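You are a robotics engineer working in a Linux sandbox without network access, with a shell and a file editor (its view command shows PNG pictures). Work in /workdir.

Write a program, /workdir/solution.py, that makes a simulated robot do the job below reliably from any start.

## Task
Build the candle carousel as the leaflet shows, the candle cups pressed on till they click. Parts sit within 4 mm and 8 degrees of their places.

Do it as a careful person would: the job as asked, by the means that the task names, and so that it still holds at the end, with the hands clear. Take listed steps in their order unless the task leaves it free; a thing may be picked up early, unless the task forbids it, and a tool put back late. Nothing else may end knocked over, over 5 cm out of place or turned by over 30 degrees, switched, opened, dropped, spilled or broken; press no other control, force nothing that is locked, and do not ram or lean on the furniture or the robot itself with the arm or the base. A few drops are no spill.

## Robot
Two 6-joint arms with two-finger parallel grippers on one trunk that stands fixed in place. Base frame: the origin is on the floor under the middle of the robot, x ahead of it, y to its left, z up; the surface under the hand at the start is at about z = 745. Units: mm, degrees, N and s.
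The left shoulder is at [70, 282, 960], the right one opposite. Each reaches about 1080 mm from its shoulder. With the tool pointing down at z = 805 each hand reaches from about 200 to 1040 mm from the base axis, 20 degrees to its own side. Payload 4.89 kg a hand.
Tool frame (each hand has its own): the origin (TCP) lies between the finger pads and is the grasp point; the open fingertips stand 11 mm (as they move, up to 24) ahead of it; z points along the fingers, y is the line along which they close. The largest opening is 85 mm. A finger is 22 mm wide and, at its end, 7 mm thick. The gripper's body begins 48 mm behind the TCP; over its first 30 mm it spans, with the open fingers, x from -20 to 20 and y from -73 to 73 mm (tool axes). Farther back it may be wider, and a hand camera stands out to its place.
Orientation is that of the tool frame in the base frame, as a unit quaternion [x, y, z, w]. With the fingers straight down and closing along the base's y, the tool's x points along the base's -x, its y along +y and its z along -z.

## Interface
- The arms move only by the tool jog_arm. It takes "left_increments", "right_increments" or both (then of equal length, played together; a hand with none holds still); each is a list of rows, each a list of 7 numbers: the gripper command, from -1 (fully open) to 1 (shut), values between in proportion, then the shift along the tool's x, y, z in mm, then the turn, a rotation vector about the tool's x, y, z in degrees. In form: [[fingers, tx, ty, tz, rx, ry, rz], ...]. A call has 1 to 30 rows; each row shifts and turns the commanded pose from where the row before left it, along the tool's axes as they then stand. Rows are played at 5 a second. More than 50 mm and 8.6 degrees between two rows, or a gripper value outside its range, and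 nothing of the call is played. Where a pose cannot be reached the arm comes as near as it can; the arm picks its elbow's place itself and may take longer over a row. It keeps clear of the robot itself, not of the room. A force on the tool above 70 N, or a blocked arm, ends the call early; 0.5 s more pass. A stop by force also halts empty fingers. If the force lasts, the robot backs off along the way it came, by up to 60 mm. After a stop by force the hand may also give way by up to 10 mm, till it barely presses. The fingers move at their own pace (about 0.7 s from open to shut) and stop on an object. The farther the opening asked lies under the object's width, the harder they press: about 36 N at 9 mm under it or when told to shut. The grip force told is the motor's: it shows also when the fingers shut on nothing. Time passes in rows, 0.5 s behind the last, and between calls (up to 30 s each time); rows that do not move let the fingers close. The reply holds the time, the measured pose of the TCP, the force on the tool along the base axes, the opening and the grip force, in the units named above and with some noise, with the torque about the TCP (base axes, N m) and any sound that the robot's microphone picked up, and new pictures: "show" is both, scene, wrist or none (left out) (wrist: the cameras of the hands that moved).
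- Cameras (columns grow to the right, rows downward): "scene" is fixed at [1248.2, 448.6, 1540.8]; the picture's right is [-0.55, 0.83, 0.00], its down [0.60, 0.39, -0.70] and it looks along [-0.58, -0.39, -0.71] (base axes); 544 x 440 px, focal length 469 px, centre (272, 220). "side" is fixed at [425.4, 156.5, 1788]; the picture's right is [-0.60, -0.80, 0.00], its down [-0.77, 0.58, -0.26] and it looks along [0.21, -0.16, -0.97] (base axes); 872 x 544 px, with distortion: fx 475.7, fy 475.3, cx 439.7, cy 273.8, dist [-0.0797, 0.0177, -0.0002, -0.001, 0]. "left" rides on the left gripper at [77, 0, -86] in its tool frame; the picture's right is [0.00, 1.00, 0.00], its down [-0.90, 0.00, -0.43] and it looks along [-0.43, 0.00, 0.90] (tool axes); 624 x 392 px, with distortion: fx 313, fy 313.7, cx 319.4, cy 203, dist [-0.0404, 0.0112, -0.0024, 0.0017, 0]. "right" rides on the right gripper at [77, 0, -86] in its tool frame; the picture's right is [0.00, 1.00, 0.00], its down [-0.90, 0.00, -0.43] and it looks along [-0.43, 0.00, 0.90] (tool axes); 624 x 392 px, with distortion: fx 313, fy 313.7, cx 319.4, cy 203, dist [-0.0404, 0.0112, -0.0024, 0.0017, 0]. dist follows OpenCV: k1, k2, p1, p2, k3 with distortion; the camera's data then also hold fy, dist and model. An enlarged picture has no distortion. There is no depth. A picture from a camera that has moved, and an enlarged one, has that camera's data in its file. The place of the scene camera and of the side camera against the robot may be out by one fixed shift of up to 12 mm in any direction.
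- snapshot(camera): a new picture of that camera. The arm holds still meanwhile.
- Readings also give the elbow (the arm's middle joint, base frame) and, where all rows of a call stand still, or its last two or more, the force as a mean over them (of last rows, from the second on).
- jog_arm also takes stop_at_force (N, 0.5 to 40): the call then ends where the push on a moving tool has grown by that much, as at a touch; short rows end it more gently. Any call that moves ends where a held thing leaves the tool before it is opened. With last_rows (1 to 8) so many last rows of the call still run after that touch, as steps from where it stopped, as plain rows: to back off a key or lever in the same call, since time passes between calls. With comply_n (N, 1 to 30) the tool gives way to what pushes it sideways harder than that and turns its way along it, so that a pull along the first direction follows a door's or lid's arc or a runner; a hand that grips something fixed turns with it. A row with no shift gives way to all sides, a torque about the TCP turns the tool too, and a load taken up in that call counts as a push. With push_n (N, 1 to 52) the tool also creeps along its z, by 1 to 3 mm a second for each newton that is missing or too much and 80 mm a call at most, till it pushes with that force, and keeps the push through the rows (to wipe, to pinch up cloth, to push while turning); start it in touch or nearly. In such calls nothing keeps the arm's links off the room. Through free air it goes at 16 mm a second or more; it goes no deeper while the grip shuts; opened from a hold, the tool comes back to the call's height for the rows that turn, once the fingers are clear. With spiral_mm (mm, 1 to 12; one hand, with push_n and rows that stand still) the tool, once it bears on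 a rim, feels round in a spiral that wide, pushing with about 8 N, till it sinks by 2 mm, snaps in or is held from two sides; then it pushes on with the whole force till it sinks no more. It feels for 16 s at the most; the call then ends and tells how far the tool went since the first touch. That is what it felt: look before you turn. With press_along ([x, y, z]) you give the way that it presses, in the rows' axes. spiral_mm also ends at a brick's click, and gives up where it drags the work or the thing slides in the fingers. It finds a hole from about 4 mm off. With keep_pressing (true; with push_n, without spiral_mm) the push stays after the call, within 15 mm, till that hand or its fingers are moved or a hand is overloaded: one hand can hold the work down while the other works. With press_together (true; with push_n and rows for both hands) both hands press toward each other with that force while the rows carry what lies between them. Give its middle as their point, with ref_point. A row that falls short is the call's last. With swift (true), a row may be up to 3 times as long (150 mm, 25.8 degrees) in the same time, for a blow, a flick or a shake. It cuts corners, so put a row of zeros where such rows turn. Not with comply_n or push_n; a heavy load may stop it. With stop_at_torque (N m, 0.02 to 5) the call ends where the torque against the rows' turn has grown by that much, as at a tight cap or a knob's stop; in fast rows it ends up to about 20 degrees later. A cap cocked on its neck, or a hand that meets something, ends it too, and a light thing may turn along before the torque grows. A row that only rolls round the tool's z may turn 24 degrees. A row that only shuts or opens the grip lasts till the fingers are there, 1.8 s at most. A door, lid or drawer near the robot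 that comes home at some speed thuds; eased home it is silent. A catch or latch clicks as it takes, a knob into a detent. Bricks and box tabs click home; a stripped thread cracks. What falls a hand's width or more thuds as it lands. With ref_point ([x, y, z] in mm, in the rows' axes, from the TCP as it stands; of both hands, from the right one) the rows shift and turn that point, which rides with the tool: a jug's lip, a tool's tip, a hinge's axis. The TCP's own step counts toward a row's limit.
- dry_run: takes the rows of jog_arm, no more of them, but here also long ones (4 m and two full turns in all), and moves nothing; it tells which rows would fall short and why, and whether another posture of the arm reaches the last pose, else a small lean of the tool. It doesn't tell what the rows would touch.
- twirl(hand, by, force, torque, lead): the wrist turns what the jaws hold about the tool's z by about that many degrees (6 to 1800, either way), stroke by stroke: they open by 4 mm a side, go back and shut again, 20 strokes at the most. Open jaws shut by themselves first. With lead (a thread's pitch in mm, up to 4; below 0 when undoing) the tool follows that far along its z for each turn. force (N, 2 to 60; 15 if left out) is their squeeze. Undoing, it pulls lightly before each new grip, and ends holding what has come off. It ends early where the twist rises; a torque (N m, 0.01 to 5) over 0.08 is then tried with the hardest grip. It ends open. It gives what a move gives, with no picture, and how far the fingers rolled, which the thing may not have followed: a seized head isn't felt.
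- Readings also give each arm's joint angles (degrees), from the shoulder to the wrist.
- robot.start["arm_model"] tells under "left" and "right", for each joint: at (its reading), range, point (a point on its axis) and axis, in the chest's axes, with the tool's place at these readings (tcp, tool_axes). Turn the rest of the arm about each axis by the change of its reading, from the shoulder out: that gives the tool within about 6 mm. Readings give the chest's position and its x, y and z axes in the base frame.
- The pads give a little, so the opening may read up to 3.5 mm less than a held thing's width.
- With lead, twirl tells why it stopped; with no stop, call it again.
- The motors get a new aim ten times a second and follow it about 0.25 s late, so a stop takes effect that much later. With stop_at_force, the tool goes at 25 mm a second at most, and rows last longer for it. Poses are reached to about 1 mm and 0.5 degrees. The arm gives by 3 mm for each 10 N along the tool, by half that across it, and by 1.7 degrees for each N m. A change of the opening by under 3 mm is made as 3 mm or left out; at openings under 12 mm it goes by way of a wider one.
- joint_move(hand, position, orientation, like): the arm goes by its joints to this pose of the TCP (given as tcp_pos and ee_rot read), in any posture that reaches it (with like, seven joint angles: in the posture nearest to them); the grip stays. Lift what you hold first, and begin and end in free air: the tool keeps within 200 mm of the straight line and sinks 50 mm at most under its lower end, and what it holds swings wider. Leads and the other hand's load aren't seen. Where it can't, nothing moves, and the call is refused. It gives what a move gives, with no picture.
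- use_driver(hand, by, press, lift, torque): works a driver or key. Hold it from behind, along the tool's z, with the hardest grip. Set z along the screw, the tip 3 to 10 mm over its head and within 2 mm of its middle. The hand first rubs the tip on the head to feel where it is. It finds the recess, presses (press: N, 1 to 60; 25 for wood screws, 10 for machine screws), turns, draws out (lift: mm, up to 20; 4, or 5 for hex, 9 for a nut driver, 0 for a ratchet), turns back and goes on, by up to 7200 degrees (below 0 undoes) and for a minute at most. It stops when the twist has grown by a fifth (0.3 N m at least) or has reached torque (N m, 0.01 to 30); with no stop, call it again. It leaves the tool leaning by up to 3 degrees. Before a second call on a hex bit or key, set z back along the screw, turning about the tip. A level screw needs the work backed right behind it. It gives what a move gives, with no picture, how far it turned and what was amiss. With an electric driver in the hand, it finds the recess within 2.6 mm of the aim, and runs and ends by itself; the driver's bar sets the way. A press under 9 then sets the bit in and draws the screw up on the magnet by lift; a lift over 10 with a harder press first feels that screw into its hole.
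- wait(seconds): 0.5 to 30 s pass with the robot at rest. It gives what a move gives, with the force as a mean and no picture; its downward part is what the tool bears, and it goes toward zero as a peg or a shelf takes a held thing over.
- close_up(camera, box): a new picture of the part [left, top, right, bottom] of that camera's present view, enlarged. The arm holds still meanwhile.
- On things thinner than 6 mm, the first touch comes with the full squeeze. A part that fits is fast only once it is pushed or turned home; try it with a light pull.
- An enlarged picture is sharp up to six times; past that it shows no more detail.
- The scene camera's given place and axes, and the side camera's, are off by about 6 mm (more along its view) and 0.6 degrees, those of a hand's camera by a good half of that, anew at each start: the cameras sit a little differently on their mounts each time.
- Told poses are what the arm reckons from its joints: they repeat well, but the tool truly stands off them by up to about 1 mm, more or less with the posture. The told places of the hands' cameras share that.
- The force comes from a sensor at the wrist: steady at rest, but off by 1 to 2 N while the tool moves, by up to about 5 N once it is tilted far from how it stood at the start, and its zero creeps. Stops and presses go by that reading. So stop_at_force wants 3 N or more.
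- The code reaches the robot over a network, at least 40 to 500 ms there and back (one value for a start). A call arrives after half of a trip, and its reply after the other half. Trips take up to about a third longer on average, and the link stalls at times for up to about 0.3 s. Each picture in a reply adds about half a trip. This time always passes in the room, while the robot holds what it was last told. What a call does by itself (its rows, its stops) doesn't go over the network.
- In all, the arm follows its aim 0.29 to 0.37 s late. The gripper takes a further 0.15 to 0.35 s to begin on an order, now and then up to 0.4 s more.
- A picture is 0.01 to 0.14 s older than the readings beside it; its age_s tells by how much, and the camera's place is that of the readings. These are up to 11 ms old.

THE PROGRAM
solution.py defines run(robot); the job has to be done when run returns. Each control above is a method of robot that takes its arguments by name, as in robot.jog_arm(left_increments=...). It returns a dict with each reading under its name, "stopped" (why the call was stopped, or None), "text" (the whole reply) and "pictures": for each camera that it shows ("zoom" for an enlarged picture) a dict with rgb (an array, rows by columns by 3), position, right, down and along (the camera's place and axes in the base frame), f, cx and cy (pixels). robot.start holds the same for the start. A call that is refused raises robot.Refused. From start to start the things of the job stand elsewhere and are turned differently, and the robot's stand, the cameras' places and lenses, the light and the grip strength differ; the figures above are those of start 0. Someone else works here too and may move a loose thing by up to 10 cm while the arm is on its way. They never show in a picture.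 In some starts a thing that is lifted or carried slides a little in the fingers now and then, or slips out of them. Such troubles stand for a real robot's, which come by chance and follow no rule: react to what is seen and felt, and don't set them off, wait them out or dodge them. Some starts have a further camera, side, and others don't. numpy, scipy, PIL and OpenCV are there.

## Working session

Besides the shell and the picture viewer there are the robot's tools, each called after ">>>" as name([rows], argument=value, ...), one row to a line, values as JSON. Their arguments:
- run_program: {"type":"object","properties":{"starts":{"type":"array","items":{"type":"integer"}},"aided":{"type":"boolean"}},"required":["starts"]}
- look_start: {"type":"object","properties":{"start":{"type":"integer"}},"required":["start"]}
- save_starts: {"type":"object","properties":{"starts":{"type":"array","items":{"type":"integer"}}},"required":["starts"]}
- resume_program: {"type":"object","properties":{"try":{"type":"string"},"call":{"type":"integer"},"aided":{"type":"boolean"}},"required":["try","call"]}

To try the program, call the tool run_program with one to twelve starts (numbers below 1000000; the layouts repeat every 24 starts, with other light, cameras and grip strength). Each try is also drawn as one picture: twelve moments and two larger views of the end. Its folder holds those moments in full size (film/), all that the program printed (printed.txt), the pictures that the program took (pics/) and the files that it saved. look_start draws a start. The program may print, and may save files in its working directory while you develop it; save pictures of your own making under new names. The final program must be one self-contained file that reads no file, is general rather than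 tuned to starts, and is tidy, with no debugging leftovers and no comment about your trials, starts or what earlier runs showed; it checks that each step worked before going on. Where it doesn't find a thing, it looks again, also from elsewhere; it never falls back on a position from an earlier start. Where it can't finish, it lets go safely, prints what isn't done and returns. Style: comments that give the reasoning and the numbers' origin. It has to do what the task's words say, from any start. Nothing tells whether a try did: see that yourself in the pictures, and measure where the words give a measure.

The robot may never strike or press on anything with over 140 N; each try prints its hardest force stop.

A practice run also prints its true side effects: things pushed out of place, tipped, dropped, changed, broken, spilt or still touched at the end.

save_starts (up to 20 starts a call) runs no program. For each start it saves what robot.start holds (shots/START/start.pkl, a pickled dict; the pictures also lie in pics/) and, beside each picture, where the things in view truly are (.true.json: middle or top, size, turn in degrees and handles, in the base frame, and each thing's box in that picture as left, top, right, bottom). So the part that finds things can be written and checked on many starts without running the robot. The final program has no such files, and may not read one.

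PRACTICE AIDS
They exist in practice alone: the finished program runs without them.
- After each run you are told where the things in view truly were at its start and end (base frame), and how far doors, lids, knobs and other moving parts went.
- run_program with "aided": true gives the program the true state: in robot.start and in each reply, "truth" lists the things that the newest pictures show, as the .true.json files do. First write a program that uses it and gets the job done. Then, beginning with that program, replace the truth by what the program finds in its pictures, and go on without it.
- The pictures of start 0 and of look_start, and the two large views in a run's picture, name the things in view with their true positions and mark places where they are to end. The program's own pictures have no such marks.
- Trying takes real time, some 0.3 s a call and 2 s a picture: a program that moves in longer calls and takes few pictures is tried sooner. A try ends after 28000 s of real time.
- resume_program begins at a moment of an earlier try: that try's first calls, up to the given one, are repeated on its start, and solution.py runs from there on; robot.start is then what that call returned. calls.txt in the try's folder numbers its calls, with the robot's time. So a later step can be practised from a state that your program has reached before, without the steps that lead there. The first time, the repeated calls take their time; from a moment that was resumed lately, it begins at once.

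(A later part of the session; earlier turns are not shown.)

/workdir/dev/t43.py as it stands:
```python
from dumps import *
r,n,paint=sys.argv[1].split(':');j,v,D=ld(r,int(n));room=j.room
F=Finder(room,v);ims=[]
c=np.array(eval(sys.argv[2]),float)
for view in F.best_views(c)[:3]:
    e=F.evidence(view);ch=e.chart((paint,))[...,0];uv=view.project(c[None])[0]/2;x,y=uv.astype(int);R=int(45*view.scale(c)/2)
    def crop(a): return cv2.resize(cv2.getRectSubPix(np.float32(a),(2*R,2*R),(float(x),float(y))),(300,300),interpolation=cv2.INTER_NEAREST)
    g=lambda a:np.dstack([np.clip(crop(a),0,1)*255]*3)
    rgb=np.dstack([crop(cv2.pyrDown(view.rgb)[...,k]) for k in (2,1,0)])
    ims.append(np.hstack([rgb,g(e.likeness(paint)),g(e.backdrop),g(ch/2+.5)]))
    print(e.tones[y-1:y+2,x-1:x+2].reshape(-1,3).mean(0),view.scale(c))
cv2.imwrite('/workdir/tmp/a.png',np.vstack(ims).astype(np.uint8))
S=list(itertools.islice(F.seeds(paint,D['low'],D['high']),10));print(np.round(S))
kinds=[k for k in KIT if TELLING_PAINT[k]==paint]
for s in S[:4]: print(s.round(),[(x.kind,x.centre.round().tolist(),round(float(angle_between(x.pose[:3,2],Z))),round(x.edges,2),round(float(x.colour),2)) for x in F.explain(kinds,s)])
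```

```bash
cd /workdir/dev; export OMP_NUM_THREADS=1 OPENBLAS_NUM_THREADS=1; for n in 84 91; do python3 t43.py 025_start265:$n:brown "(788,-111,800)" | cut -c1-330; done
```

```text
[-0.35  0.57 -0.23] 0.9578863011843224
[-0.36  0.49 -0.17] 0.8776965476217629
[-0.37  0.56 -0.18] 0.9918183252777968
[[ 760. -120.  781.]
 [ 808. -114.  781.]
 [ 775. -120.  771.]
 [ 793. -117.  771.]
 [ 811.  -93.  813.]]
[ 760. -120.  781.] [('hub', [788.0, -110.0, 801.0], 56, np.float64(0.38), 0.32)]
[ 808. -114.  781.] [('hub', [788.0, -111.0, 800.0], 57, np.float64(0.38), 0.32)]
[ 775. -120.  771.] [('hub', [788.0, -110.0, 801.0], 56, np.float64(0.38), 0.32)]
[ 793. -117.  771.] []
[-0.31  0.55 -0.21] 2.916417545263666
[-0.18  0.46 -0.09] 2.8892885956943606
[-0.59  0.51 -0.16] 3.2271669919722514
[[ 764. -117.  781.]
 [ 779. -117.  771.]
 [ 797. -114.  771.]
 [ 788.  -90.  813.]]
[ 764. -117.  781.] [('hub', [782.0, -88.0, 785.0], 138, np.float64(0.22), 0.09), ('hub', [792.0, -105.0, 796.0], 97, np.float64(0.23), 0.17)]
[ 779. -117.  771.] [('hub', [810.0, -79.0, 806.0], 122, np.float64(0.21), 0.21), ('hub', [784.0, -101.0, 798.0], 39, np.float64(0.21), 0.23), ('hub', [793.0, -104.0, 802.0], 93, np.float64(0.19), 0.18)]
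[ 797. -114.  771.] [('hub', [784.0, -101.0, 798.0], 38, np.float64(0.22), 0.21), ('hub', [812.0, -139.0, 808.0], 101, np.float64(0.21), -0.3)]
[788. -90. 813.] [('hub', [783.0, -82.0, 820.0], 63, np.float64(0.21), 0.09), ('hub', [784.0, -101.0, 798.0], 39, np.float64(0.21), 0.22), ('hub', [790.0, -134.0, 809.0], 86, np.float64(0.21), -0.2)]
```

View /workdir/tmp/a.png

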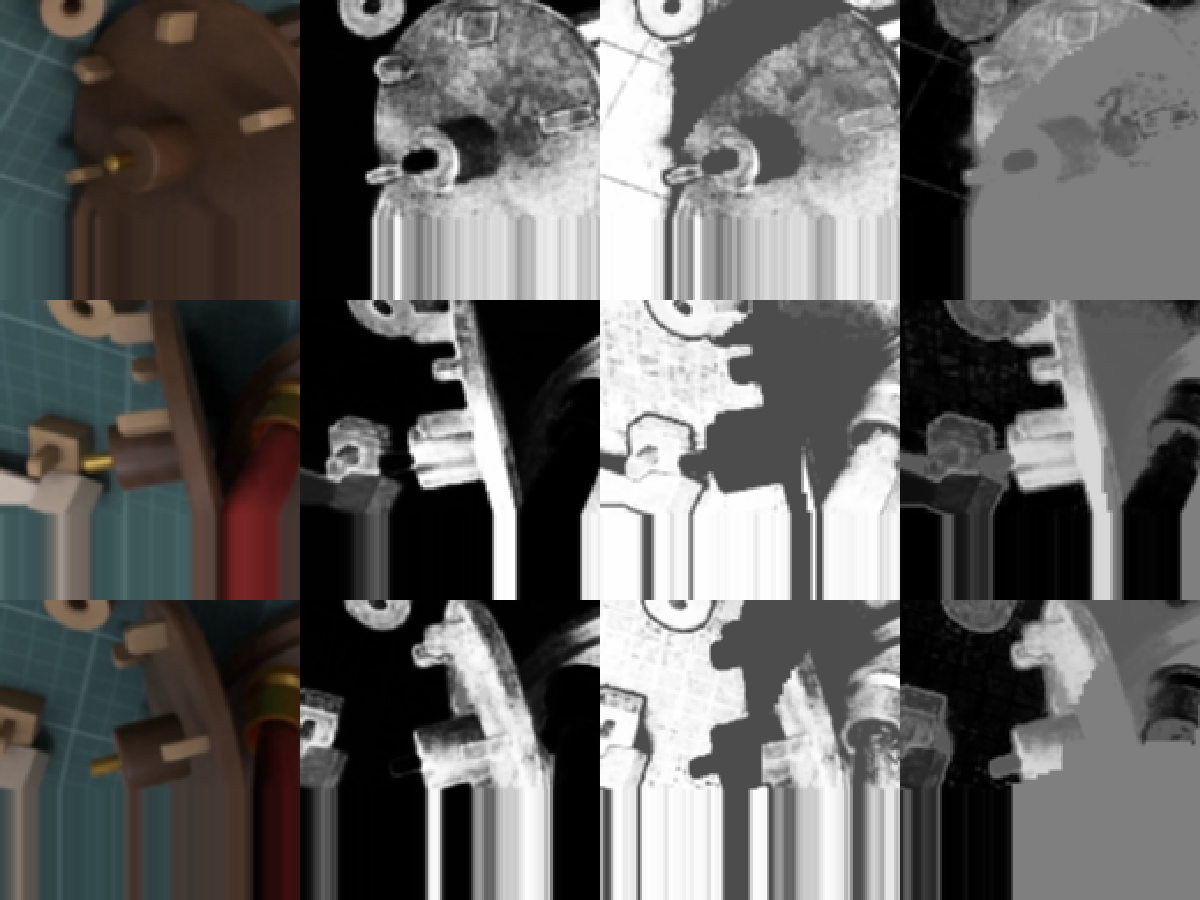

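```bash
cd /workdir; ls; wc -l src/*; ls runs | tail -20
```

```text
dev
meas.py
mont.py
pics
runs
shots
solution.py
src
start0
tab.py
tmp
    96 src/a_base.py
   157 src/b_shapes.py
   109 src/c_parts.py
   182 src/d_vision.py
   239 src/e_arm.py
   247 src/f_room.py
   104 src/g_layout.py
   267 src/h_find.py
   330 src/i_plan.py
   326 src/j_bench.py
   337 src/k_job.py
  2394 total
023_start241
023_start244
023_start255
023_start256
023_start257
023_start260
023_start262
023_start263
024_start264
024_start265
024_start267
024_start269
024_start271
024_start274
025_start264
025_start265
025_start267
025_start269
025_start271
025_start274
```

```bash
cd /workdir; cat src/a_base.py src/b_shapes.py src/c_parts.py
```

```text
import functools
import itertools

import cv2
import numpy as np
from numpy.linalg import inv
from scipy.spatial import ConvexHull
from scipy.spatial.transform import Rotation

X, Y, Z = np.eye(3)


# ---------------------------------------------------------------------------------------------
# Poses: 4 x 4 matrices, in mm. Angles are in degrees unless a comment says otherwise.
# ---------------------------------------------------------------------------------------------

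def norm(v):
    return np.sqrt(np.sum(np.square(v), -1))


def unit(v):
    v = np.asarray(v, float)
    return v / np.maximum(norm(v), 1e-9)[..., None]


def pose(rot=np.eye(3), at=(0, 0, 0)):
    t = np.eye(4)
    t[:3, :3], t[:3, 3] = rot, at
    return t


def shift(v):
    return pose(at=v)


def turn(axis, angle):
    """The pose that turns about an axis through the origin."""
    return pose(cv2.Rodrigues(unit(axis) * np.radians(angle))[0])


def move(t, points):
    return np.asarray(points, float) @ t[:3, :3].T + t[:3, 3]


def move_each(poses, points):
    """The points as each of a stack of poses moves them."""
    return points @ poses[:, :3, :3].transpose(0, 2, 1) + poses[:, None, :3, 3]


def turn_about(point, axis, angle):
    return shift(point) @ turn(axis, angle) @ shift(-np.asarray(point, float))


def rotvec(rot):
    """Rotation vector, in radians."""
    return Rotation.from_matrix(rot[..., :3, :3]).as_rotvec()


def angle_between(a, b):
    return np.degrees(np.arccos(np.clip(np.sum(unit(a) * unit(b), -1), -1, 1)))


def swing(a, b):
    """The smallest turn that takes direction a to direction b."""
    axis = np.cross(a, b)
    if norm(axis) < 1e-9:
        axis = np.cross(a, X if abs(unit(a)[0]) < 0.9 else Y)
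    return turn(axis, angle_between(a, b))


def heading(v):
    return np.degrees(np.arctan2(v[..., 1], v[..., 0]))


def wrap(angle, period=360.0):
    return (angle + period / 2) % period - period / 2


def ring(radius, angle, z=0.0):
    a = np.radians(angle)
    return np.stack(np.broadcast_arrays(radius * np.cos(a), radius * np.sin(a), z), -1).astype(float)


def skew(v):
    return np.cross(np.eye(3), v)


def nudged(t, step, pivot):
    """Pose t, shifted by step[:3] and turned by step[3:] (radians) about a pivot."""
    rot = cv2.Rodrigues(np.asarray(step[3:], float))[0]
    return pose(rot @ t[:3, :3], rot @ (t[:3, 3] - pivot) + pivot + step[:3])


def offset(t, ref, point=(0, 0, 0)):
    """How far pose t stands off ref: the shift of one of its points, then the turn in radians."""
    return np.r_[move(t, point) - move(ref, point), rotvec(t[:3, :3] @ ref[:3, :3].T)]


# ---------------------------------------------------------------------------------------------
# Shapes: what is needed of a rigid thing to find it in a picture and to keep clear of it.
# ---------------------------------------------------------------------------------------------

class Shape:
    """A union of convex solids.

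    solids: for each, rows (outward normal, distance from the origin), with the name of its colour in coats.
    edges:  rows (point, tangent, the normals of the two faces that meet there, 1 if it is a crease,
            the radius if they are strips of one curved face). With no crease it shows only on the outline.
    skin:   rows (point, normal) spread over the surface, with the name of its colour in paint.
    """

    def __init__(self, solids, coats, edges, skin, paint):
        self.solids, self.coats, self.edges, self.skin, self.paint = solids, np.array(coats), edges, skin, paint
        self.planes = np.vstack(solids)
        self.starts = np.cumsum([0] + [len(s) for s in solids[:-1]])
        self.points = np.vstack([edges[edges[:, 12] > 0, :3], skin[:, :3]])
        self.corners = self.points[ConvexHull(self.points).vertices]
        self.low, self.high = self.points.min(0), self.points.max(0)
        self.middle = (self.low + self.high) / 2
        self.radius = norm(self.corners - self.middle).max()

    def __add__(self, other):
        return Shape(self.solids + other.solids, np.r_[self.coats, other.coats], np.vstack([self.edges, other.edges]),
                     np.vstack([self.skin, other.skin]), np.r_[self.paint, other.paint])

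    def placed(self, t):
        rot = t[:3, :3].T
        solids = [np.c_[s[:, :3] @ rot, s[:, 3] + s[:, :3] @ rot @ t[:3, 3]] for s in self.solids]
        e = self.edges
        edges = np.c_[move(t, e[:, :3]), e[:, 3:6] @ rot, e[:, 6:9] @ rot, e[:, 9:12] @ rot, e[:, 12:]]
        return Shape(solids, self.coats, edges, np.c_[move(t, self.skin[:, :3]), self.skin[:, 3:] @ rot], self.paint)

    def distance(self, points):
        """Signed distance from the surface; never too large, a little too small off the corners."""
        heights = self.planes[:, :3] @ points.T - self.planes[:, 3:]
        return np.maximum.reduceat(heights, self.starts).min(0)

    def nearest(self, groups, cap):
        """For each group of points, the distance of the nearest one, or cap if that is less."""
        group, index = np.nonzero(np.all((groups > self.low - cap) & (groups < self.high + cap), -1))
        least = np.full(len(groups), float(cap))
        if len(group):
            np.minimum.at(least, group, self.distance(groups[group, index]))
        return least

    def hides(self, points, eye, grow=-0.3):
        """Which points have this shape between them and the eye.

        The first 2.5 mm of a ray don't count, so the rim of a bore shows although solids have no bores.
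        """
        rays = eye - points
        heights = self.planes[:, :3] @ points.T - self.planes[:, 3:] - grow
        rates = self.planes[:, :3] @ unit(rays).T + 1e-12
        crossing = -heights / rates
        enter = np.maximum.reduceat(np.where(rates < 0, crossing, 2.5), self.starts)
        leave = np.minimum.reduceat(np.where(rates > 0, crossing, norm(rays)), self.starts)
        return (leave > enter).any(0)

    def showing(self, eye):
        """The edges on the outline and the creases between faces turned to the eye.

        Gives their points, their tangents and weights: a crease counts half, as the light may hide it.
        """
        rays = eye - self.edges[:, :3]
        first = np.einsum("ij,ij->i", rays, self.edges[:, 6:9])
        second = np.einsum("ij,ij->i", rays, self.edges[:, 9:12])
        outline = first * second < 0
        keep = outline | (first > 0) & (self.edges[:, 12] > 0)
        e, first, second, outline = self.edges[keep], first[keep], second[keep], outline[keep]
        # On a curved face the outline runs where the normal is square to the ray, between two strips.
        between = np.where(outline, first / (first - second + 1e-12) - 0.5, 0) * e[:, 13]
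        return e[:, :3] + between[:, None] * (e[:, 9:12] - e[:, 6:9]), e[:, 3:6], np.where(outline, 1.0, 0.5)


def along(a, b, step):
    """Points at most a step apart on the line from a to b."""
    n = int(np.ceil(norm(b - a) / step))
    return a + (np.arange(n)[:, None] + 0.5) / n * (b - a)


def edge_rows(points, tangent, first, second, crease, radius=0.0):
    return np.c_[np.hstack(np.broadcast_arrays(points, tangent, first, second)),
                 np.tile([crease, radius], (len(points), 1))]


def lathe(colour, profile, step=1.5):
    """A turned piece. Its profile (radius, height) runs from the bottom, up the outside and in at the top."""
    profile = np.array(profile, float)
    normals = unit(np.diff(profile, axis=0)[:, ::-1] * [1, -1])
    solids, edges, skin = [], [], []

    def circle(radius, spacing, least):
        n = max(least, int(2 * np.pi * radius / spacing))
        return np.arange(n) * 360 / n

    for a, b, n in zip(profile, profile[1:], normals):
        if b[1] > a[1]:
            sides = ring(n[0], np.arange(0, 360, 15), n[1])
            solids.append(np.vstack([np.c_[sides, np.full(24, n @ a)], [0, 0, -1, -a[1]], [0, 0, 1, b[1]]]))
            az = np.arange(0, 360, 10)
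            for r, z in along(a, b, step):
                edges.append(edge_rows(ring(r, az, z), ring(-n[1], az, n[0]),
                                       ring(n[0], az - 5, n[1]), ring(n[0], az + 5, n[1]), 0, r / n[0]))
        if b[1] >= a[1]:
            for r, z in along(a, b, 2 * step):
                az = circle(r, 2 * step, 8)
                skin.append(np.c_[ring(r, az, z), ring(n[0], az, n[1])])
    for (r, z), n1, n2 in zip(profile[1:], normals, normals[1:]):
        az = circle(r, step, 16)
        edges.append(edge_rows(ring(r, az, z), ring(1, az + 90), ring(n1[0], az, n1[1]), ring(n2[0], az, n2[1]),
                               angle_between(n1, n2) > 30))
    skin = np.vstack(skin)
    return Shape(solids, [colour] * len(solids), np.vstack(edges), skin, np.full(len(skin), colour))


def hull(colour, points, step=1.5):
    """The convex piece that has these corners."""
    points = np.array(points, float)
    h = ConvexHull(points)
    edges, skin = [], []
    for i, (face, others) in enumerate(zip(h.simplices, h.neighbors)):
        normal = h.equations[i, :3]
        for k, j in enumerate(others):
            bend = angle_between(normal, h.equations[j, :3])
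            a, b = points[np.delete(face, k)]
            if j > i and bend > 0.5:
                edges.append(edge_rows(along(a, b, step), unit(b - a), normal, h.equations[j, :3], bend > 30))
        a, b, c = points[face]
        n = int(np.ceil(norm(np.cross(b - a, c - a)) / (8 * step * step)))
        # Steps of these two irrational lengths spread any number of points evenly over a square.
        uv = (0.3 + np.arange(n)[:, None] * [0.7549, 0.5698]) % 1
        uv = np.where(uv.sum(1, keepdims=True) > 1, 1 - uv, uv)
        skin.append(np.c_[a + uv @ [b - a, c - a], np.tile(normal, (n, 1))])
    skin = np.vstack(skin)
    planes = np.unique(np.round(h.equations * [1, 1, 1, -1], 5) + 0.0, axis=0)
    return Shape([planes], [colour], np.vstack(edges), skin, np.full(len(skin), colour))


def corners(*ranges):
    return list(itertools.product(*ranges))


def box(colour, xs, ys, zs, step=1.5):
    return hull(colour, corners(xs, ys, zs), step)


def join(shapes):
    return sum(shapes[1:], shapes[0])


def around(shape, radius, count):
    """Copies of a shape, evenly spaced on a circle; the first stands on the x axis."""
    return join([shape.placed(turn(Z, 360 * k / count) @ shift(radius * X)) for k in range(count)])


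# ---------------------------------------------------------------------------------------------
# The kit, the workplace and the gripper. Sizes were measured in enlarged pictures. A part's
# origin is the middle of its underside, as it sits in the carousel, with z up.
# ---------------------------------------------------------------------------------------------

def peg(colour, radius, foot, top):
    return lathe(colour, [(0, foot), (radius, foot), (radius, top - 1), (radius - 1, top), (0, top)])


def tab(foot):
    """The flat peg that takes a vane: 7.5 x 4 mm, 12 high, tapered at the top."""
    return hull("wood", corners((-3.75, 3.75), (-2, 2), (foot, foot + 10))
                + corners((-2.9, 2.9), (-1.2, 1.2), [foot + 11.6]))


def make_vane():
    """A block with an upright slot, and a blade along x that is pitched by 28 degrees."""
    block = box("beige", (-7.55, 7.55), (-5.55, 5.55), (0, 15))
    mouths = []
    for z, normal, x, y in ((15, Z, 4.05, 2.1), (0, -Z, 4.8, 2.9)):  # The lower mouth has a lead-in.
        rim = np.array([(x, y, z), (-x, y, z), (-x, -y, z), (x, -y, z)])
        mouths += [edge_rows(along(a, b, 1.0), unit(b - a), normal, normal, 1)
                   for a, b in zip(rim, np.roll(rim, 1, 0))]
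    block = Shape(block.solids, block.coats, np.vstack([block.edges, *mouths]), block.skin, block.paint)
    outline = [(7.55, 5.2), (53.9, 17), (56.8, 16.7), (59.3, 15.1), (63.2, 8.9), (65.2, 2.9)]
    blade = hull("beige", [p for x, y in outline for p in corners([x], (-y, y), (-0.85, 0.85))])
    return block + blade.placed(shift(8 * Z) @ turn(X, 28))


PIN_CIRCLE, PEG_CIRCLE, TAB_CIRCLE = 74.0, 33.0, 37.0
BASE_TOP, BUSH_TOP, COLLAR_TOP = 17.9, 39.8, 27.3
SOCKET = [(2.6, 1.4), (4, 0)]  # The chamfered mouth of the hole that goes over a 5 mm peg.

BASE = join([
    lathe("brown", [(0, 0), (93, 0), (93, 10.7), (88, 13.4), (88, BASE_TOP), (0, BASE_TOP)], 3),
    lathe("brass", [(0, BASE_TOP), (8.95, BASE_TOP), (8.95, 38.8), (7.95, BUSH_TOP), (4.1, BUSH_TOP),
                    (2.7, 38.4), (2.7, BASE_TOP)]),
    around(peg("brass", 2.92, BASE_TOP, 23.8), PIN_CIRCLE, 3)])

SHAPES = {
    "cup": lathe("brass", [(3, 1.4), (4.4, 0), (12.45, 0), (12.45, 4.9), (10.5, 7.05), (10.5, 21), (8.7, 21),
                           (7.25, 19.3), (7.25, 9), (0, 9)]),
    "spindle": lathe("steel", [(0, 0), (1.5, 0), (2.5, 1.5), (2.5, 137), (1, 140), (0, 140)])
    + lathe("brass", [(2.5, 24.2), (7.95, 24.2), (7.95, COLLAR_TOP), (2.5, COLLAR_TOP)]),
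    "turntable": lathe("white", [*SOCKET, (46, 0), (46.9, 1), (46.9, 5), (45.9, 6), (9, 6), (9, 23), (8, 24),
                                 (2.6, 24), (2.6, 2)], 2) + around(peg("wood", 2.4, 6, 14.9), PEG_CIRCLE, 3),
    "tree": lathe("wood", [*SOCKET, (8.5, 0), (8.5, 12), (0, 12)])
    + lathe("green", [(8.5, 12), (10.9, 12), (10.9, 20), (8, 24.3), (9.7, 24.9), (5.2, 34.1), (7.1, 34.9),
                      (0.55, 49), (0, 49)]),
    "candle": lathe("red", [(0, 0), (5.9, 0), (6.95, 1.1), (6.95, 45.9), (2.95, 54.9), (0.8, 56), (0, 56)])
    + lathe("white", [(0, 56), (0.8, 56), (0.8, 61.8), (0, 61.8)]),
    "hub": join([lathe("brown", [*SOCKET, (45, 0), (45.85, 0.9), (45.85, 5), (44.9, 6), (9.9, 6), (9.9, 23.5),
                                 (9.4, 24), (2.4, 24)], 2),
                 peg("brass", 2.4, 24, 32), around(tab(6), TAB_CIRCLE, 6)]),
    "vane": make_vane(),
    "finial": lathe("brass", [*SOCKET, (8.3, 0), (9, 0.7), (9, 11), (4.65, 14.1), (7.25, 19.2), (0.55, 32), (0, 32)]),
}

KIT = {"cup": 3, "spindle": 1, "turntable": 1, "tree": 3, "candle": 3, "hub": 1, "vane": 6, "finial": 1}
PEG_PERIOD = {"turntable": 120, "hub": 60}

RING = lathe("wood", [(7.3, 0), (14.2, 0), (14.2, 10), (8.3, 10), (7.3, 9), (7.3, 0)])
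STAND = box("wood", (-9, 9), (-8, 8), (0, 10)) + tab(10)
HOLDER = lathe("wood", [(0, 0), (9.5, 0), (9.5, 18), (4, 18), (4, 0)])

# The workplace, in the frame of the cutting mat: the origin is the middle of its top, x points away
# from the robot. The empty stands and rings are fixed to the mat; the table stands between two walls.
MAT_THICKNESS = 9.0
TABLE_HEIGHT = 745.0
BASE_ON_MAT = shift([20, 0, 0])
MAT = box("teal", (-150, 150), (-420, 420), (-MAT_THICKNESS, 0), 6)
FIXTURES = ([(RING, shift([-35, y, 0])) for y in (135, 185, 235)]
            + [(STAND, shift([45, side * y, 0])) for side in (-1, 1) for y in (150, 220, 290)]
            + [(HOLDER, shift([-25, -135, 0]))])
TABLE = box("white", (-195, 700), (-590, 570), (-50, -MAT_THICKNESS), 100)
WALLS = join([box("white", (-1500, 900), (-900, -582), (-800, 1200), 200),
              box("white", (-420, 900), (558, 900), (-800, 1200), 200),
              box("white", (-1500, -420), (650, 900), (-800, 1200), 200)])


def fingertip(opening):
    """How far the fingertips stand ahead of the TCP; they swing on links 57.2 mm long."""
    return -33 + np.sqrt(57.2 ** 2 - (opening / 2 - 5.5) ** 2)


PAD = box("black", (-11, 11), (0, 7.5), (-38, 0), 3)
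FINGER = join([PAD, hull("black", corners((-7.5, 7.5), [7.5], (-2, -38)) + corners((-7.5, 7.5), [14], (-6, -38)), 3)])
PALM = join([box("black", (-19.5, 19.5), (-42, 42), (-100, -48), 6),
             lathe("black", [(0, -200), (40, -200), (40, -95), (0, -95)], 8),
             box("black", (66, 98), (-16, 16), (-119, -82), 6),  # the camera
             box("black", (35, 70), (-10, 10), (-122, -95), 6),  # its stalk
             box("black", (-57, -28), (-22, 22), (-123, -84), 6)])


@functools.lru_cache(None)
def fingers(opening):
    """Both fingers with their links, in the tool's frame."""
    y, z = opening / 2, fingertip(opening)
    links = [(y, z - 38), (y + 17, z - 35), (y + 33, z - 44), (y + 33, z - 52),
             (65 + opening / 12, -68 - opening / 4), (58, -80 - opening / 6), (8, -60)]
    side = FINGER.placed(shift([0, y, z])) + hull("black", [(x, *p) for p in links for x in (-19.5, 19.5)], 4)
    return side + side.placed(turn(Z, 180))


@functools.lru_cache(None)
def gripper(opening):
    return fingers(opening) + PALM
```

```bash
cd /workdir; cat src/d_vision.py src/e_arm.py
```

```text
# ---------------------------------------------------------------------------------------------
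# Pictures, and fitting a shape to the edges in them.
# ---------------------------------------------------------------------------------------------

def sample(image, uv):
    """The image at any array of (column, row) places; zero outside."""
    flat = uv.reshape(-1, 2).astype(np.float32)
    count = len(flat)
    flat = np.vstack([flat, np.zeros((256 - count % 256, 2), np.float32)]).reshape(-1, 256, 2)
    values = cv2.remap(image, flat, None, cv2.INTER_LINEAR)
    return values.reshape(-1, *image.shape[2:])[:count].reshape(*uv.shape[:-1], *image.shape[2:])


def tones(rgb):
    """Lightness, red against green and blue against green, as logarithms: shade changes only the first."""
    r, g, b = cv2.split(np.log(rgb.astype(np.float32) + 12))
    return cv2.merge([(r + g + b) / 3, r - g, b - g])


def hidden(points, eye, blockers):
    """Which points have one of these shapes, each at its pose, between them and the eye."""
    rays = unit(points - eye)
    covered = np.zeros(len(points), bool)
    for shape, t in blockers:
        middle = move(t, shape.middle) - eye
        near = ~covered & (middle @ middle - (rays @ middle) ** 2 < (shape.radius + 1) ** 2)
        if near.any():
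            back = inv(t)
            covered[near] = shape.hides(move(back, points[near]), move(back, eye), 0.5)
    return covered


class View:
    """An enlarged (so undistorted) picture. The camera's pose has x to the right, y down and z ahead."""

    def __init__(self, picture, mount=np.eye(4)):
        axes = np.column_stack([picture["right"], picture["down"], picture["along"]])
        self.told = pose(Rotation.from_matrix(axes).as_matrix(), picture["position"])
        self.camera = self.told @ mount
        self.f, self.centre = picture["f"], np.array([picture["cx"], picture["cy"]])
        self.rgb = picture["rgb"]
        self.size = np.array(self.rgb.shape[1::-1])
        self.tool, self.blockers = None, []  # for a hand camera: the tool's pose, and the fingers with their load
        self.tint = np.zeros(3)  # the mat's tones, as this camera gives them

    @property
    def eye(self):
        return self.camera[:3, 3]

    def project(self, points):
        q = (points - self.eye) @ self.camera[:3, :3]
        return self.centre + self.f * q[..., :2] / np.maximum(q[..., 2:], 1e-3)

    def rays(self, uv):
        xy = (uv - self.centre) / self.f
        return np.concatenate([xy, np.ones_like(xy[..., :1])], -1) @ self.camera[:3, :3].T

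    def at_height(self, uv, z):
        rays = self.rays(np.asarray(uv, float))
        return self.eye + rays * ((z - self.eye[2]) / rays[..., 2:])

    def scale(self, point):
        """Pixels for each mm at that point."""
        return self.f / max(np.dot(point - self.eye, self.camera[:3, 2]), 1.0)

    def sees(self, points, blockers=()):
        """Which points lie in the picture with nothing known in front of them."""
        uv = self.project(points)
        seen = np.all((uv > 2) & (uv < self.size - 3), 1)
        seen[seen] = ~hidden(points[seen], self.eye, [*self.blockers, *blockers])
        return seen

    @functools.lru_cache(16)
    def slope(self, level):
        """Gradients by column and by row, at a blur of about 2 ** level pixels.

        Lightness counts for less than hue, which plays down shadows and the mat's grid. A step
        of 1 in a tone gives a peak of about 1 at every level.
        """
        image = self.rgb.astype(np.float32)
        for _ in range(level):
            image = cv2.pyrDown(image)
        image = tones(cv2.GaussianBlur(image, (0, 0), 1.0)) * np.float32([0.8, 1.2, 1.2])
        return [cv2.Sobel(image, -1, dx, 1 - dx, scale=0.42) for dx in (1, 0)]

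    def edge_strength(self, uv, normals, level):
        """From 0 to 1: how clear an edge runs across these normals at these places."""
        gx, gy = (sample(g, uv / 2 ** level) for g in self.slope(level))
        nx, ny = normals[..., :1], normals[..., 1:]
        strength = np.maximum(norm(gx * nx + gy * ny) - 1.2 * norm(gy * nx - gx * ny), 0)
        return strength / (strength + 0.1)


def visible_edges(shape, t, view, blockers=()):
    """The edges that a view shows of a shape at pose t, as rows (point, tangent), and their weights."""
    eye = move(inv(t), view.eye)
    points, tangents, weights = shape.showing(eye)
    index = np.flatnonzero(view.sees(move(t, points), blockers))
    index = index[::len(index) // 800 + 1]
    index = index[~shape.hides(points[index], eye)]
    return np.c_[points, tangents][index], weights[index]


def match_edges(edges, t, view, reach):
    """Looks up to `reach` mm to both sides of each edge for the nearest clear edge in the picture.

    Gives the points, the direction in space in which each was looked for, how far off the edge
    was found (mm) and how clear it is (0 to 1).
    """
    points, tangents = move(t, edges[:, :3]), edges[:, 3:6] @ t[:3, :3].T
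    across = unit(np.cross(points - view.eye, tangents))
    uv = view.project(points)
    run = unit(view.project(points + 0.1 * tangents) - uv)
    normals = run[:, ::-1] * [1, -1]
    rate = np.sum((view.project(points + across) - uv) * normals, 1)
    normals, rate = normals * np.sign(rate)[:, None], np.abs(rate) + 1e-6
    span = max(reach * np.median(rate), 3.0)
    level = int(np.clip(np.log2(span / 6), 0, 3))
    steps = np.linspace(-span, span, 25)
    strength = view.edge_strength(uv[:, None] + steps[:, None] * normals[:, None], normals[:, None], level)
    before, here, after = strength[:, :-2], strength[:, 1:-1], strength[:, 2:]
    merit = np.where((here >= before) & (here > after), here, 0) * np.exp(-2 * (steps[1:-1] / span) ** 2)
    rows, best = np.arange(len(uv)), merit.argmax(1)
    a, b, c = before[rows, best], here[rows, best], after[rows, best]
    found = steps[best + 1] + span / 12 * np.clip(0.5 * (c - a) / np.maximum(2 * b - a - c, 1e-6), -0.5, 0.5)
    return points, across, found / rate, np.where(merit[rows, best] > 0, b, 0)


def edge_terms(edges, weights, t, view, reach, pivot):
    """One view's normal equations for a shift of the shape and a turn about the pivot.

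    The errors of neighbouring edge points go together, so a view counts as 25 separate
    measurements at most, each good to 0.15 mm or 0.7 pixels, or less in the coarse rounds.
    """
    if len(edges) < 6:
        return np.zeros((6, 6)), np.zeros(6)
    points, across, miss, clear = match_edges(edges, t, view, reach)
    noise = max(0.15, 0.7 / view.scale(pivot))
    w = weights * clear ** 2 / (1 + (miss / max(reach / 3, noise)) ** 2)
    w *= min(25 / weights.sum(), 0.3) / max(noise, reach / 8) ** 2
    rows = np.c_[across, np.cross(points - pivot, across)]
    return rows.T @ (rows * w[:, None]), rows.T @ (w * miss)


def belief(shifts, turns, axes=np.eye(4)):
    """The information matrix of a pose that is known to so many mm along, and degrees about, some axes."""
    rot = np.kron(np.eye(2), axes[:3, :3])
    spread = np.r_[np.broadcast_to(shifts, 3), np.radians(np.broadcast_to(turns, 3))]
    return rot @ np.diag(spread ** -2.0) @ rot.T


def fit(shape, guess, views, prior, reach=3.0, blockers=(), pivot=None, start=None):
    """The pose that lays a shape's edges on those in the views; prior tells how sure the guess is."""
    pivot = shape.middle if pivot is None else pivot
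    t = guess if start is None else start
    while True:
        showing = [visible_edges(shape, t, view, blockers) for view in views]
        for _ in range(3):
            point = move(t, pivot)
            info, pull = prior.copy(), prior @ offset(guess, t, pivot)
            for view, (edges, weights) in zip(views, showing):
                h, g = edge_terms(edges, weights, t, view, reach, point)
                info, pull = info + h, pull + g
            t = nudged(t, np.linalg.solve(info, pull), point)
        if reach < 0.7:
            return t
        reach *= 0.6


def support(shape, t, views, blockers=(), slack=0.5):
    """From 0 to 1: how much of a shape's visible edges the views confirm, to within `slack` mm."""
    total = confirmed = 0.0
    for view in views:
        edges, weights = visible_edges(shape, t, view, blockers)
        if len(edges) >= 6:
            within = max(slack, 1.2 / view.scale(move(t, shape.middle)))
            _, _, miss, clear = match_edges(edges, t, view, 2 * within)
            confirmed += np.sum(weights * np.minimum(clear / 0.6, 1) * np.exp(-(miss / within) ** 4))
            total += weights.sum()
    return confirmed / max(total, 10.0)


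# ---------------------------------------------------------------------------------------------
# One arm with its gripper and camera.
# ---------------------------------------------------------------------------------------------

BALL = 60.0  # the radius of the balls that stand for the arm's links: that of the forearm's housings


class Kinematics:
    """One arm's joint angles for tool poses, in closed form, from the robot's own arm model.

    The arm swings about an upright axis; shoulder, elbow and first wrist joint work in one
    upright plane; the last two wrist axes cross in the wrist's centre. Only the posture that the
    arm starts in (elbow up, wrist not flipped) is used.
    """

    def __init__(self, model, chest):
        joints = [0, 1, 3, 4, 5, 6]
        self.at = np.array(model["at"])[joints]
        self.limits = np.array(model["range"])[joints]
        p = move(chest, np.array(model["point"])[joints])
        a = np.array(model["axis"])[joints] @ chest[:3, :3].T
        tool = chest @ pose(np.array(model["tool_axes"]).T, model["tcp"])
        wrist = p[5] + np.dot(p[4] - p[5], a[5]) * a[5]
        self.shoulder = np.array([p[0, 0], p[0, 1], p[1, 2]])
        self.hand = norm(tool[:3, 3] - wrist)
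        self.aside = np.dot(wrist - p[0], a[1])
        self.upper = norm(np.cross(p[2] - p[1], a[1]))
        self.fore = norm(np.cross(p[3] - p[2], a[1]))
        self.link = abs(np.dot(wrist - p[3], a[4]))
        self.signs = np.array([np.sign(a[0, 2]), 1, 1, 1, np.sign(np.dot(a[4], np.cross(a[1], Z))),
                               -np.sign(np.dot(a[5], tool[:3, 2]))])
        self.zero = np.zeros(6)
        self.zero = self.at - self.solve(tool[None])[0][0]

    def solve(self, tools):
        """Joint angles (nan where out of reach) and the centres of balls that cover forearm and wrist."""
        z, x = tools[:, :3, 2], tools[:, :3, 0]
        wrist = tools[:, :3, 3] - self.hand * z
        v = wrist - self.shoulder
        v[norm(v[:, :2]) < 260] = np.nan  # Nearer than this, the arm has to swing too fast to follow.
        with np.errstate(invalid="ignore"):
            azimuth = heading(v) - np.degrees(np.arcsin(self.aside / norm(v[:, :2])))
            out, side = ring(1, azimuth), ring(1, azimuth + 90)
            link = unit(np.cross(z, side))
            joint = wrist - self.link * link
            r, h = np.sum((joint - self.shoulder) * out, 1), joint[:, 2] - self.shoulder[2]
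            bend = np.arccos((r * r + h * h - self.upper ** 2 - self.fore ** 2) / (2 * self.upper * self.fore))
        lean = np.arctan2(r, h) - np.arctan2(self.fore * np.sin(bend), self.upper + self.fore * np.cos(bend))
        pitch = np.arctan2(link[:, 2], np.sum(link * out, 1))
        yaw = np.arcsin(np.clip(np.sum(z * side, 1), -1, 1))
        roll = np.arctan2(np.sum(np.cross(link, x) * z, 1), -np.sum(link * x, 1))
        q = np.column_stack([azimuth, np.degrees([lean, bend, lean + bend + pitch, yaw, roll]).T])
        q = q * self.signs + self.zero
        q[:, 5] = wrap(q[:, 5])
        # The forearm runs 127 mm to one side of the wrist, and so 7 mm short of the shoulder's plane.
        outer = -np.sign(self.aside) * side
        elbow = self.shoulder + self.upper * (np.sin(lean)[:, None] * out + np.cos(lean)[:, None] * Z) - 7 * outer
        balls = [elbow + k * (joint + 127 * outer - elbow) for k in np.linspace(0, 1, 9)]
        balls += [joint + 65 * outer, joint, wrist - 50 * link, wrist]
        return q, np.stack(balls, 1)

    def usable(self, q):
        """Inside the joints' ranges, with the elbow not quite stretched and the wrist not folded."""
        with np.errstate(invalid="ignore"):
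            return (np.all((q > self.limits[:, 0] + 3) & (q < self.limits[:, 1] - 3), 1) & (q[:, 2] > 12)
                    & (q[:, 3] > 5) & (np.abs(q[:, 4] - 90) < 72))

    def glide(self, a, b):
        """A straight move in small steps, without a. The last joint turns evenly, so it stays in its range."""
        first, last = self.solve(np.array([a, b]))[0][:, 5]
        turning = abs(last - first) + angle_between(a[:3, 2], b[:3, 2])
        run = b[:3, 3] - a[:3, 3]
        count = int(np.ceil(max(norm(run) / 13, np.nan_to_num(turning) / 3.5, 1)))
        parts = np.arange(1, count + 1) / count
        path = np.array([pose((swing(a[:3, 2], a[:3, 2] + k * (b[:3, 2] - a[:3, 2])) @ a)[:3, :3], a[:3, 3] + k * run)
                         for k in parts])
        rolls = self.signs[5] * (self.solve(path)[0][:, 5] - first - parts * (last - first))
        return [t @ turn(Z, roll) for t, roll in zip(path, np.nan_to_num(rolls))]


DOWN = pose(np.diag([-1.0, 1.0, -1.0]))  # fingers down, the camera on the robot's side
# The hand camera in the tool's frame, as the robot's description gives it.
CAMERA = pose(np.column_stack([Y, np.cross(unit([-0.431, 0, 0.902]), Y), unit([-0.431, 0, 0.902])]), [77, 0, -86])


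def between(a, b, step=40.0, angle=8.0):
    """The poses of a straight, evenly turning move from a to b, without a."""
    spin = rotvec(b[:3, :3] @ a[:3, :3].T)
    run = b[:3, 3] - a[:3, 3]
    n = int(max(1, np.ceil(norm(run) / step), np.ceil(np.degrees(norm(spin)) / angle)))
    return [pose(cv2.Rodrigues(spin * k / n)[0] @ a[:3, :3], a[:3, 3] + run * k / n) for k in range(1, n + 1)]


def thinned(start, path, stride):
    """As few of a path's poses as keep each row within `stride` mm and 8.3 degrees (the robot allows 50 and 8.6)."""
    rows = [start]
    for here, ahead in zip(path, path[1:]):
        step = offset(ahead, rows[-1])
        if norm(step[:3]) > stride or np.degrees(norm(step[3:])) > 8.3:
            rows += between(rows[-1], here, stride, 8.3)
    return rows[1:] + between(rows[-1], path[-1], stride, 8.3)


def leaning(azimuth, tilt, yaw):
    """The tool pointing down, turned by `yaw` and then tipped by `tilt` toward a compass direction."""
    return turn(ring(1, azimuth - 90), tilt) @ turn(Z, yaw) @ DOWN


def zoom_box(camera, lens, points, margin=1.15):
    """The part of a camera's picture that holds these points; at least a sixth, which is still sharp."""
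    q = move(inv(camera), points)
    uv = [lens["cx"], lens["cy"]] + lens["f"] * q[:, :2] / np.maximum(q[:, 2:], 1)
    size = np.array(lens["rgb"].shape[1::-1], float)
    low, high = np.clip(uv.min(0), 0, size), np.clip(uv.max(0), 0, size)
    half = size / 2 * np.clip(np.max(margin * (high - low) / size), 1 / 6, 1)
    middle = np.clip((low + high) / 2, half, size - half)
    return [int(round(v)) for v in (*(middle - half), *(middle + half))]


class Setback(Exception):
    """Something went otherwise than planned. near: where a part may have gone astray."""

    def __init__(self, text, near=None):
        super().__init__(text)
        self.near = near


class Arm:
    def __init__(self, robot, name):
        self.robot, self.name = robot, name
        start = robot.start
        chest = pose(np.array(start["chest axes"]).T, start["chest position"])
        self.kin = Kinematics(start["arm_model"][name], chest)
        self.lens = start["pictures"][name]
        self.mount = np.eye(4)  # how the camera truly sits, against how it is told to
        self.bias = np.zeros(3)  # added to this arm's told places, so that both arms agree on where things are
        self.tint = np.zeros(3)
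        self.read(start)
        self.aim, self.doubt = self.at, np.ones(2)
        self.asked = self.opening
        self.held = None  # the thing in the fingers, and its pose in the tool's frame
        self.grasp = None  # the grasp that it was taken with
        self.narrowest = 0.0  # Shut farther than this, the fingers no longer have that grasp.
        self.out = False  # whether this is the arm at work
        self.berth = 0.0  # further room to leave round the links, once they have met something
        self.way_out = None  # while the hand is in among things: the pose in free air that it can go straight to

    def read(self, reply):
        def value(key):
            return np.array(reply[f"{self.name}_{key}"], float)
        self.at = pose(Rotation.from_quat(value("ee_rot")).as_matrix(), value("tcp_pos") + self.bias)
        self.force = value("force")
        self.opening = float(value("grip_width"))
        self.stopped = reply.get("stopped")
        self.text = reply.get("text", "")

    def jog(self, path, opening=None, **options):
        """Plays a list of tool poses, one to a row. Tells whether the tool got to the end."""
        if opening is not None:
            self.asked = opening
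        grip = float(np.clip(1 - self.asked / 42.5, -1, 1))
        for first in range(0, len(path), 30):
            poses = [self.aim, *path[first:first + 30]]
            steps = [inv(a) @ b for a, b in zip(poses, poses[1:])]
            rows = [[grip, *s[:3, 3].tolist(), *np.degrees(rotvec(s)).tolist()] for s in steps]
            self.read(self.robot.jog_arm(**{f"{self.name}_increments": rows}, **options))
            self.track(poses[0], poses[-1])
            if self.held and ("left the tool" in self.text or self.opening < self.narrowest):
                self.slipped()
            if self.stopped and "blocked" in self.text:
                self.berth += 10
                raise Setback(f"the {self.name} arm has met something")
            if self.stopped or norm(offset(self.at, poses[-1])[:3]) > 8:
                return False
        return True

    def slipped(self):
        """Finds out whether the load has gone, or has only twisted in the fingers and needs a new grasp."""
        held, self.held = self.held, None
        self.grip(0)
        if self.opening < 1:
            raise Setback(f"a {held[0].kind} has slipped out of the fingers", self.at[:3, 3])
        self.held, self.narrowest, held[0].regrasp = held, 1.0, True
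        raise Setback(f"a {held[0].kind} has twisted in the fingers")

    def track(self, begun, sent):
        """Keeps the pose that the robot is commanded to, from which the next rows count.

        The arm settles up to 0.5 mm and 0.25 degrees off that pose, so each reading is only
        averaged in. After a touch the robot keeps to the rows' line; after any other stop it starts
        anew from the measured pose.
        """
        run = sent[:3, 3] - begun[:3, 3]
        if self.stopped and "row's line" in self.text:
            sent = shift(np.dot(self.at[:3, 3] - sent[:3, 3], unit(run)) * unit(run)) @ sent
            self.doubt[1] += np.degrees(norm(offset(sent, begun)[3:])) ** 2  # The turn was cut short too.
        elif self.stopped or "out of reach" in self.text:
            self.aim, self.doubt = self.at, np.array([0.3, 0.3])
            return
        # Variances in units of a reading's own. A doubt about the axes grows into one about the place.
        self.doubt += [0.05 + self.doubt[1] * (norm(run) / 100) ** 2, 0.02]
        gain = self.doubt / (self.doubt + 1)
        self.aim, self.doubt = nudged(sent, offset(self.at, sent) * np.repeat(gain, 3), sent[:3, 3]), gain

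    def go(self, goal, step=40.0, **options):
        return self.jog(between(self.aim, goal, step), **options)

    def creep(self, goal, force=8.0, step=5.0):
        """A slow move that ends at a touch. Tells whether the tool got to the goal."""
        return self.go(goal, step, stop_at_force=force)

    def withdraw(self):
        """Leaves a tight place the way that was found to be free."""
        goal, self.way_out = self.way_out, None
        if goal is not None and not (self.creep(goal, 15) or self.creep(goal, 25)):
            self.way_out = goal
            raise Setback("the hand is caught on its way out")

    def grip(self, opening):
        """Opens or shuts the fingers and waits for them."""
        self.jog([self.aim] * 3, opening)

    def camera(self, tool):
        return tool @ CAMERA @ self.mount

    def look(self, points=None):
        """A picture of these points, or of all that the camera sees."""
        width, height = self.lens["rgb"].shape[1::-1]
        area = [0, 0, width, height] if points is None else zoom_box(self.camera(self.at), self.lens, points)
        picture = self.robot.close_up(camera=self.name, box=area)["pictures"]["zoom"]
        view = View({**picture, "position": picture["position"] + self.bias}, self.mount)
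        view.tool = view.told @ inv(CAMERA)  # told with more digits than the tool's own reading
        view.tint = self.tint
        view.blockers = [(fingers(round(self.opening)), view.tool)]
        if self.held:
            view.blockers.append((self.held[0].shape, view.tool @ self.held[1]))
        return view
```

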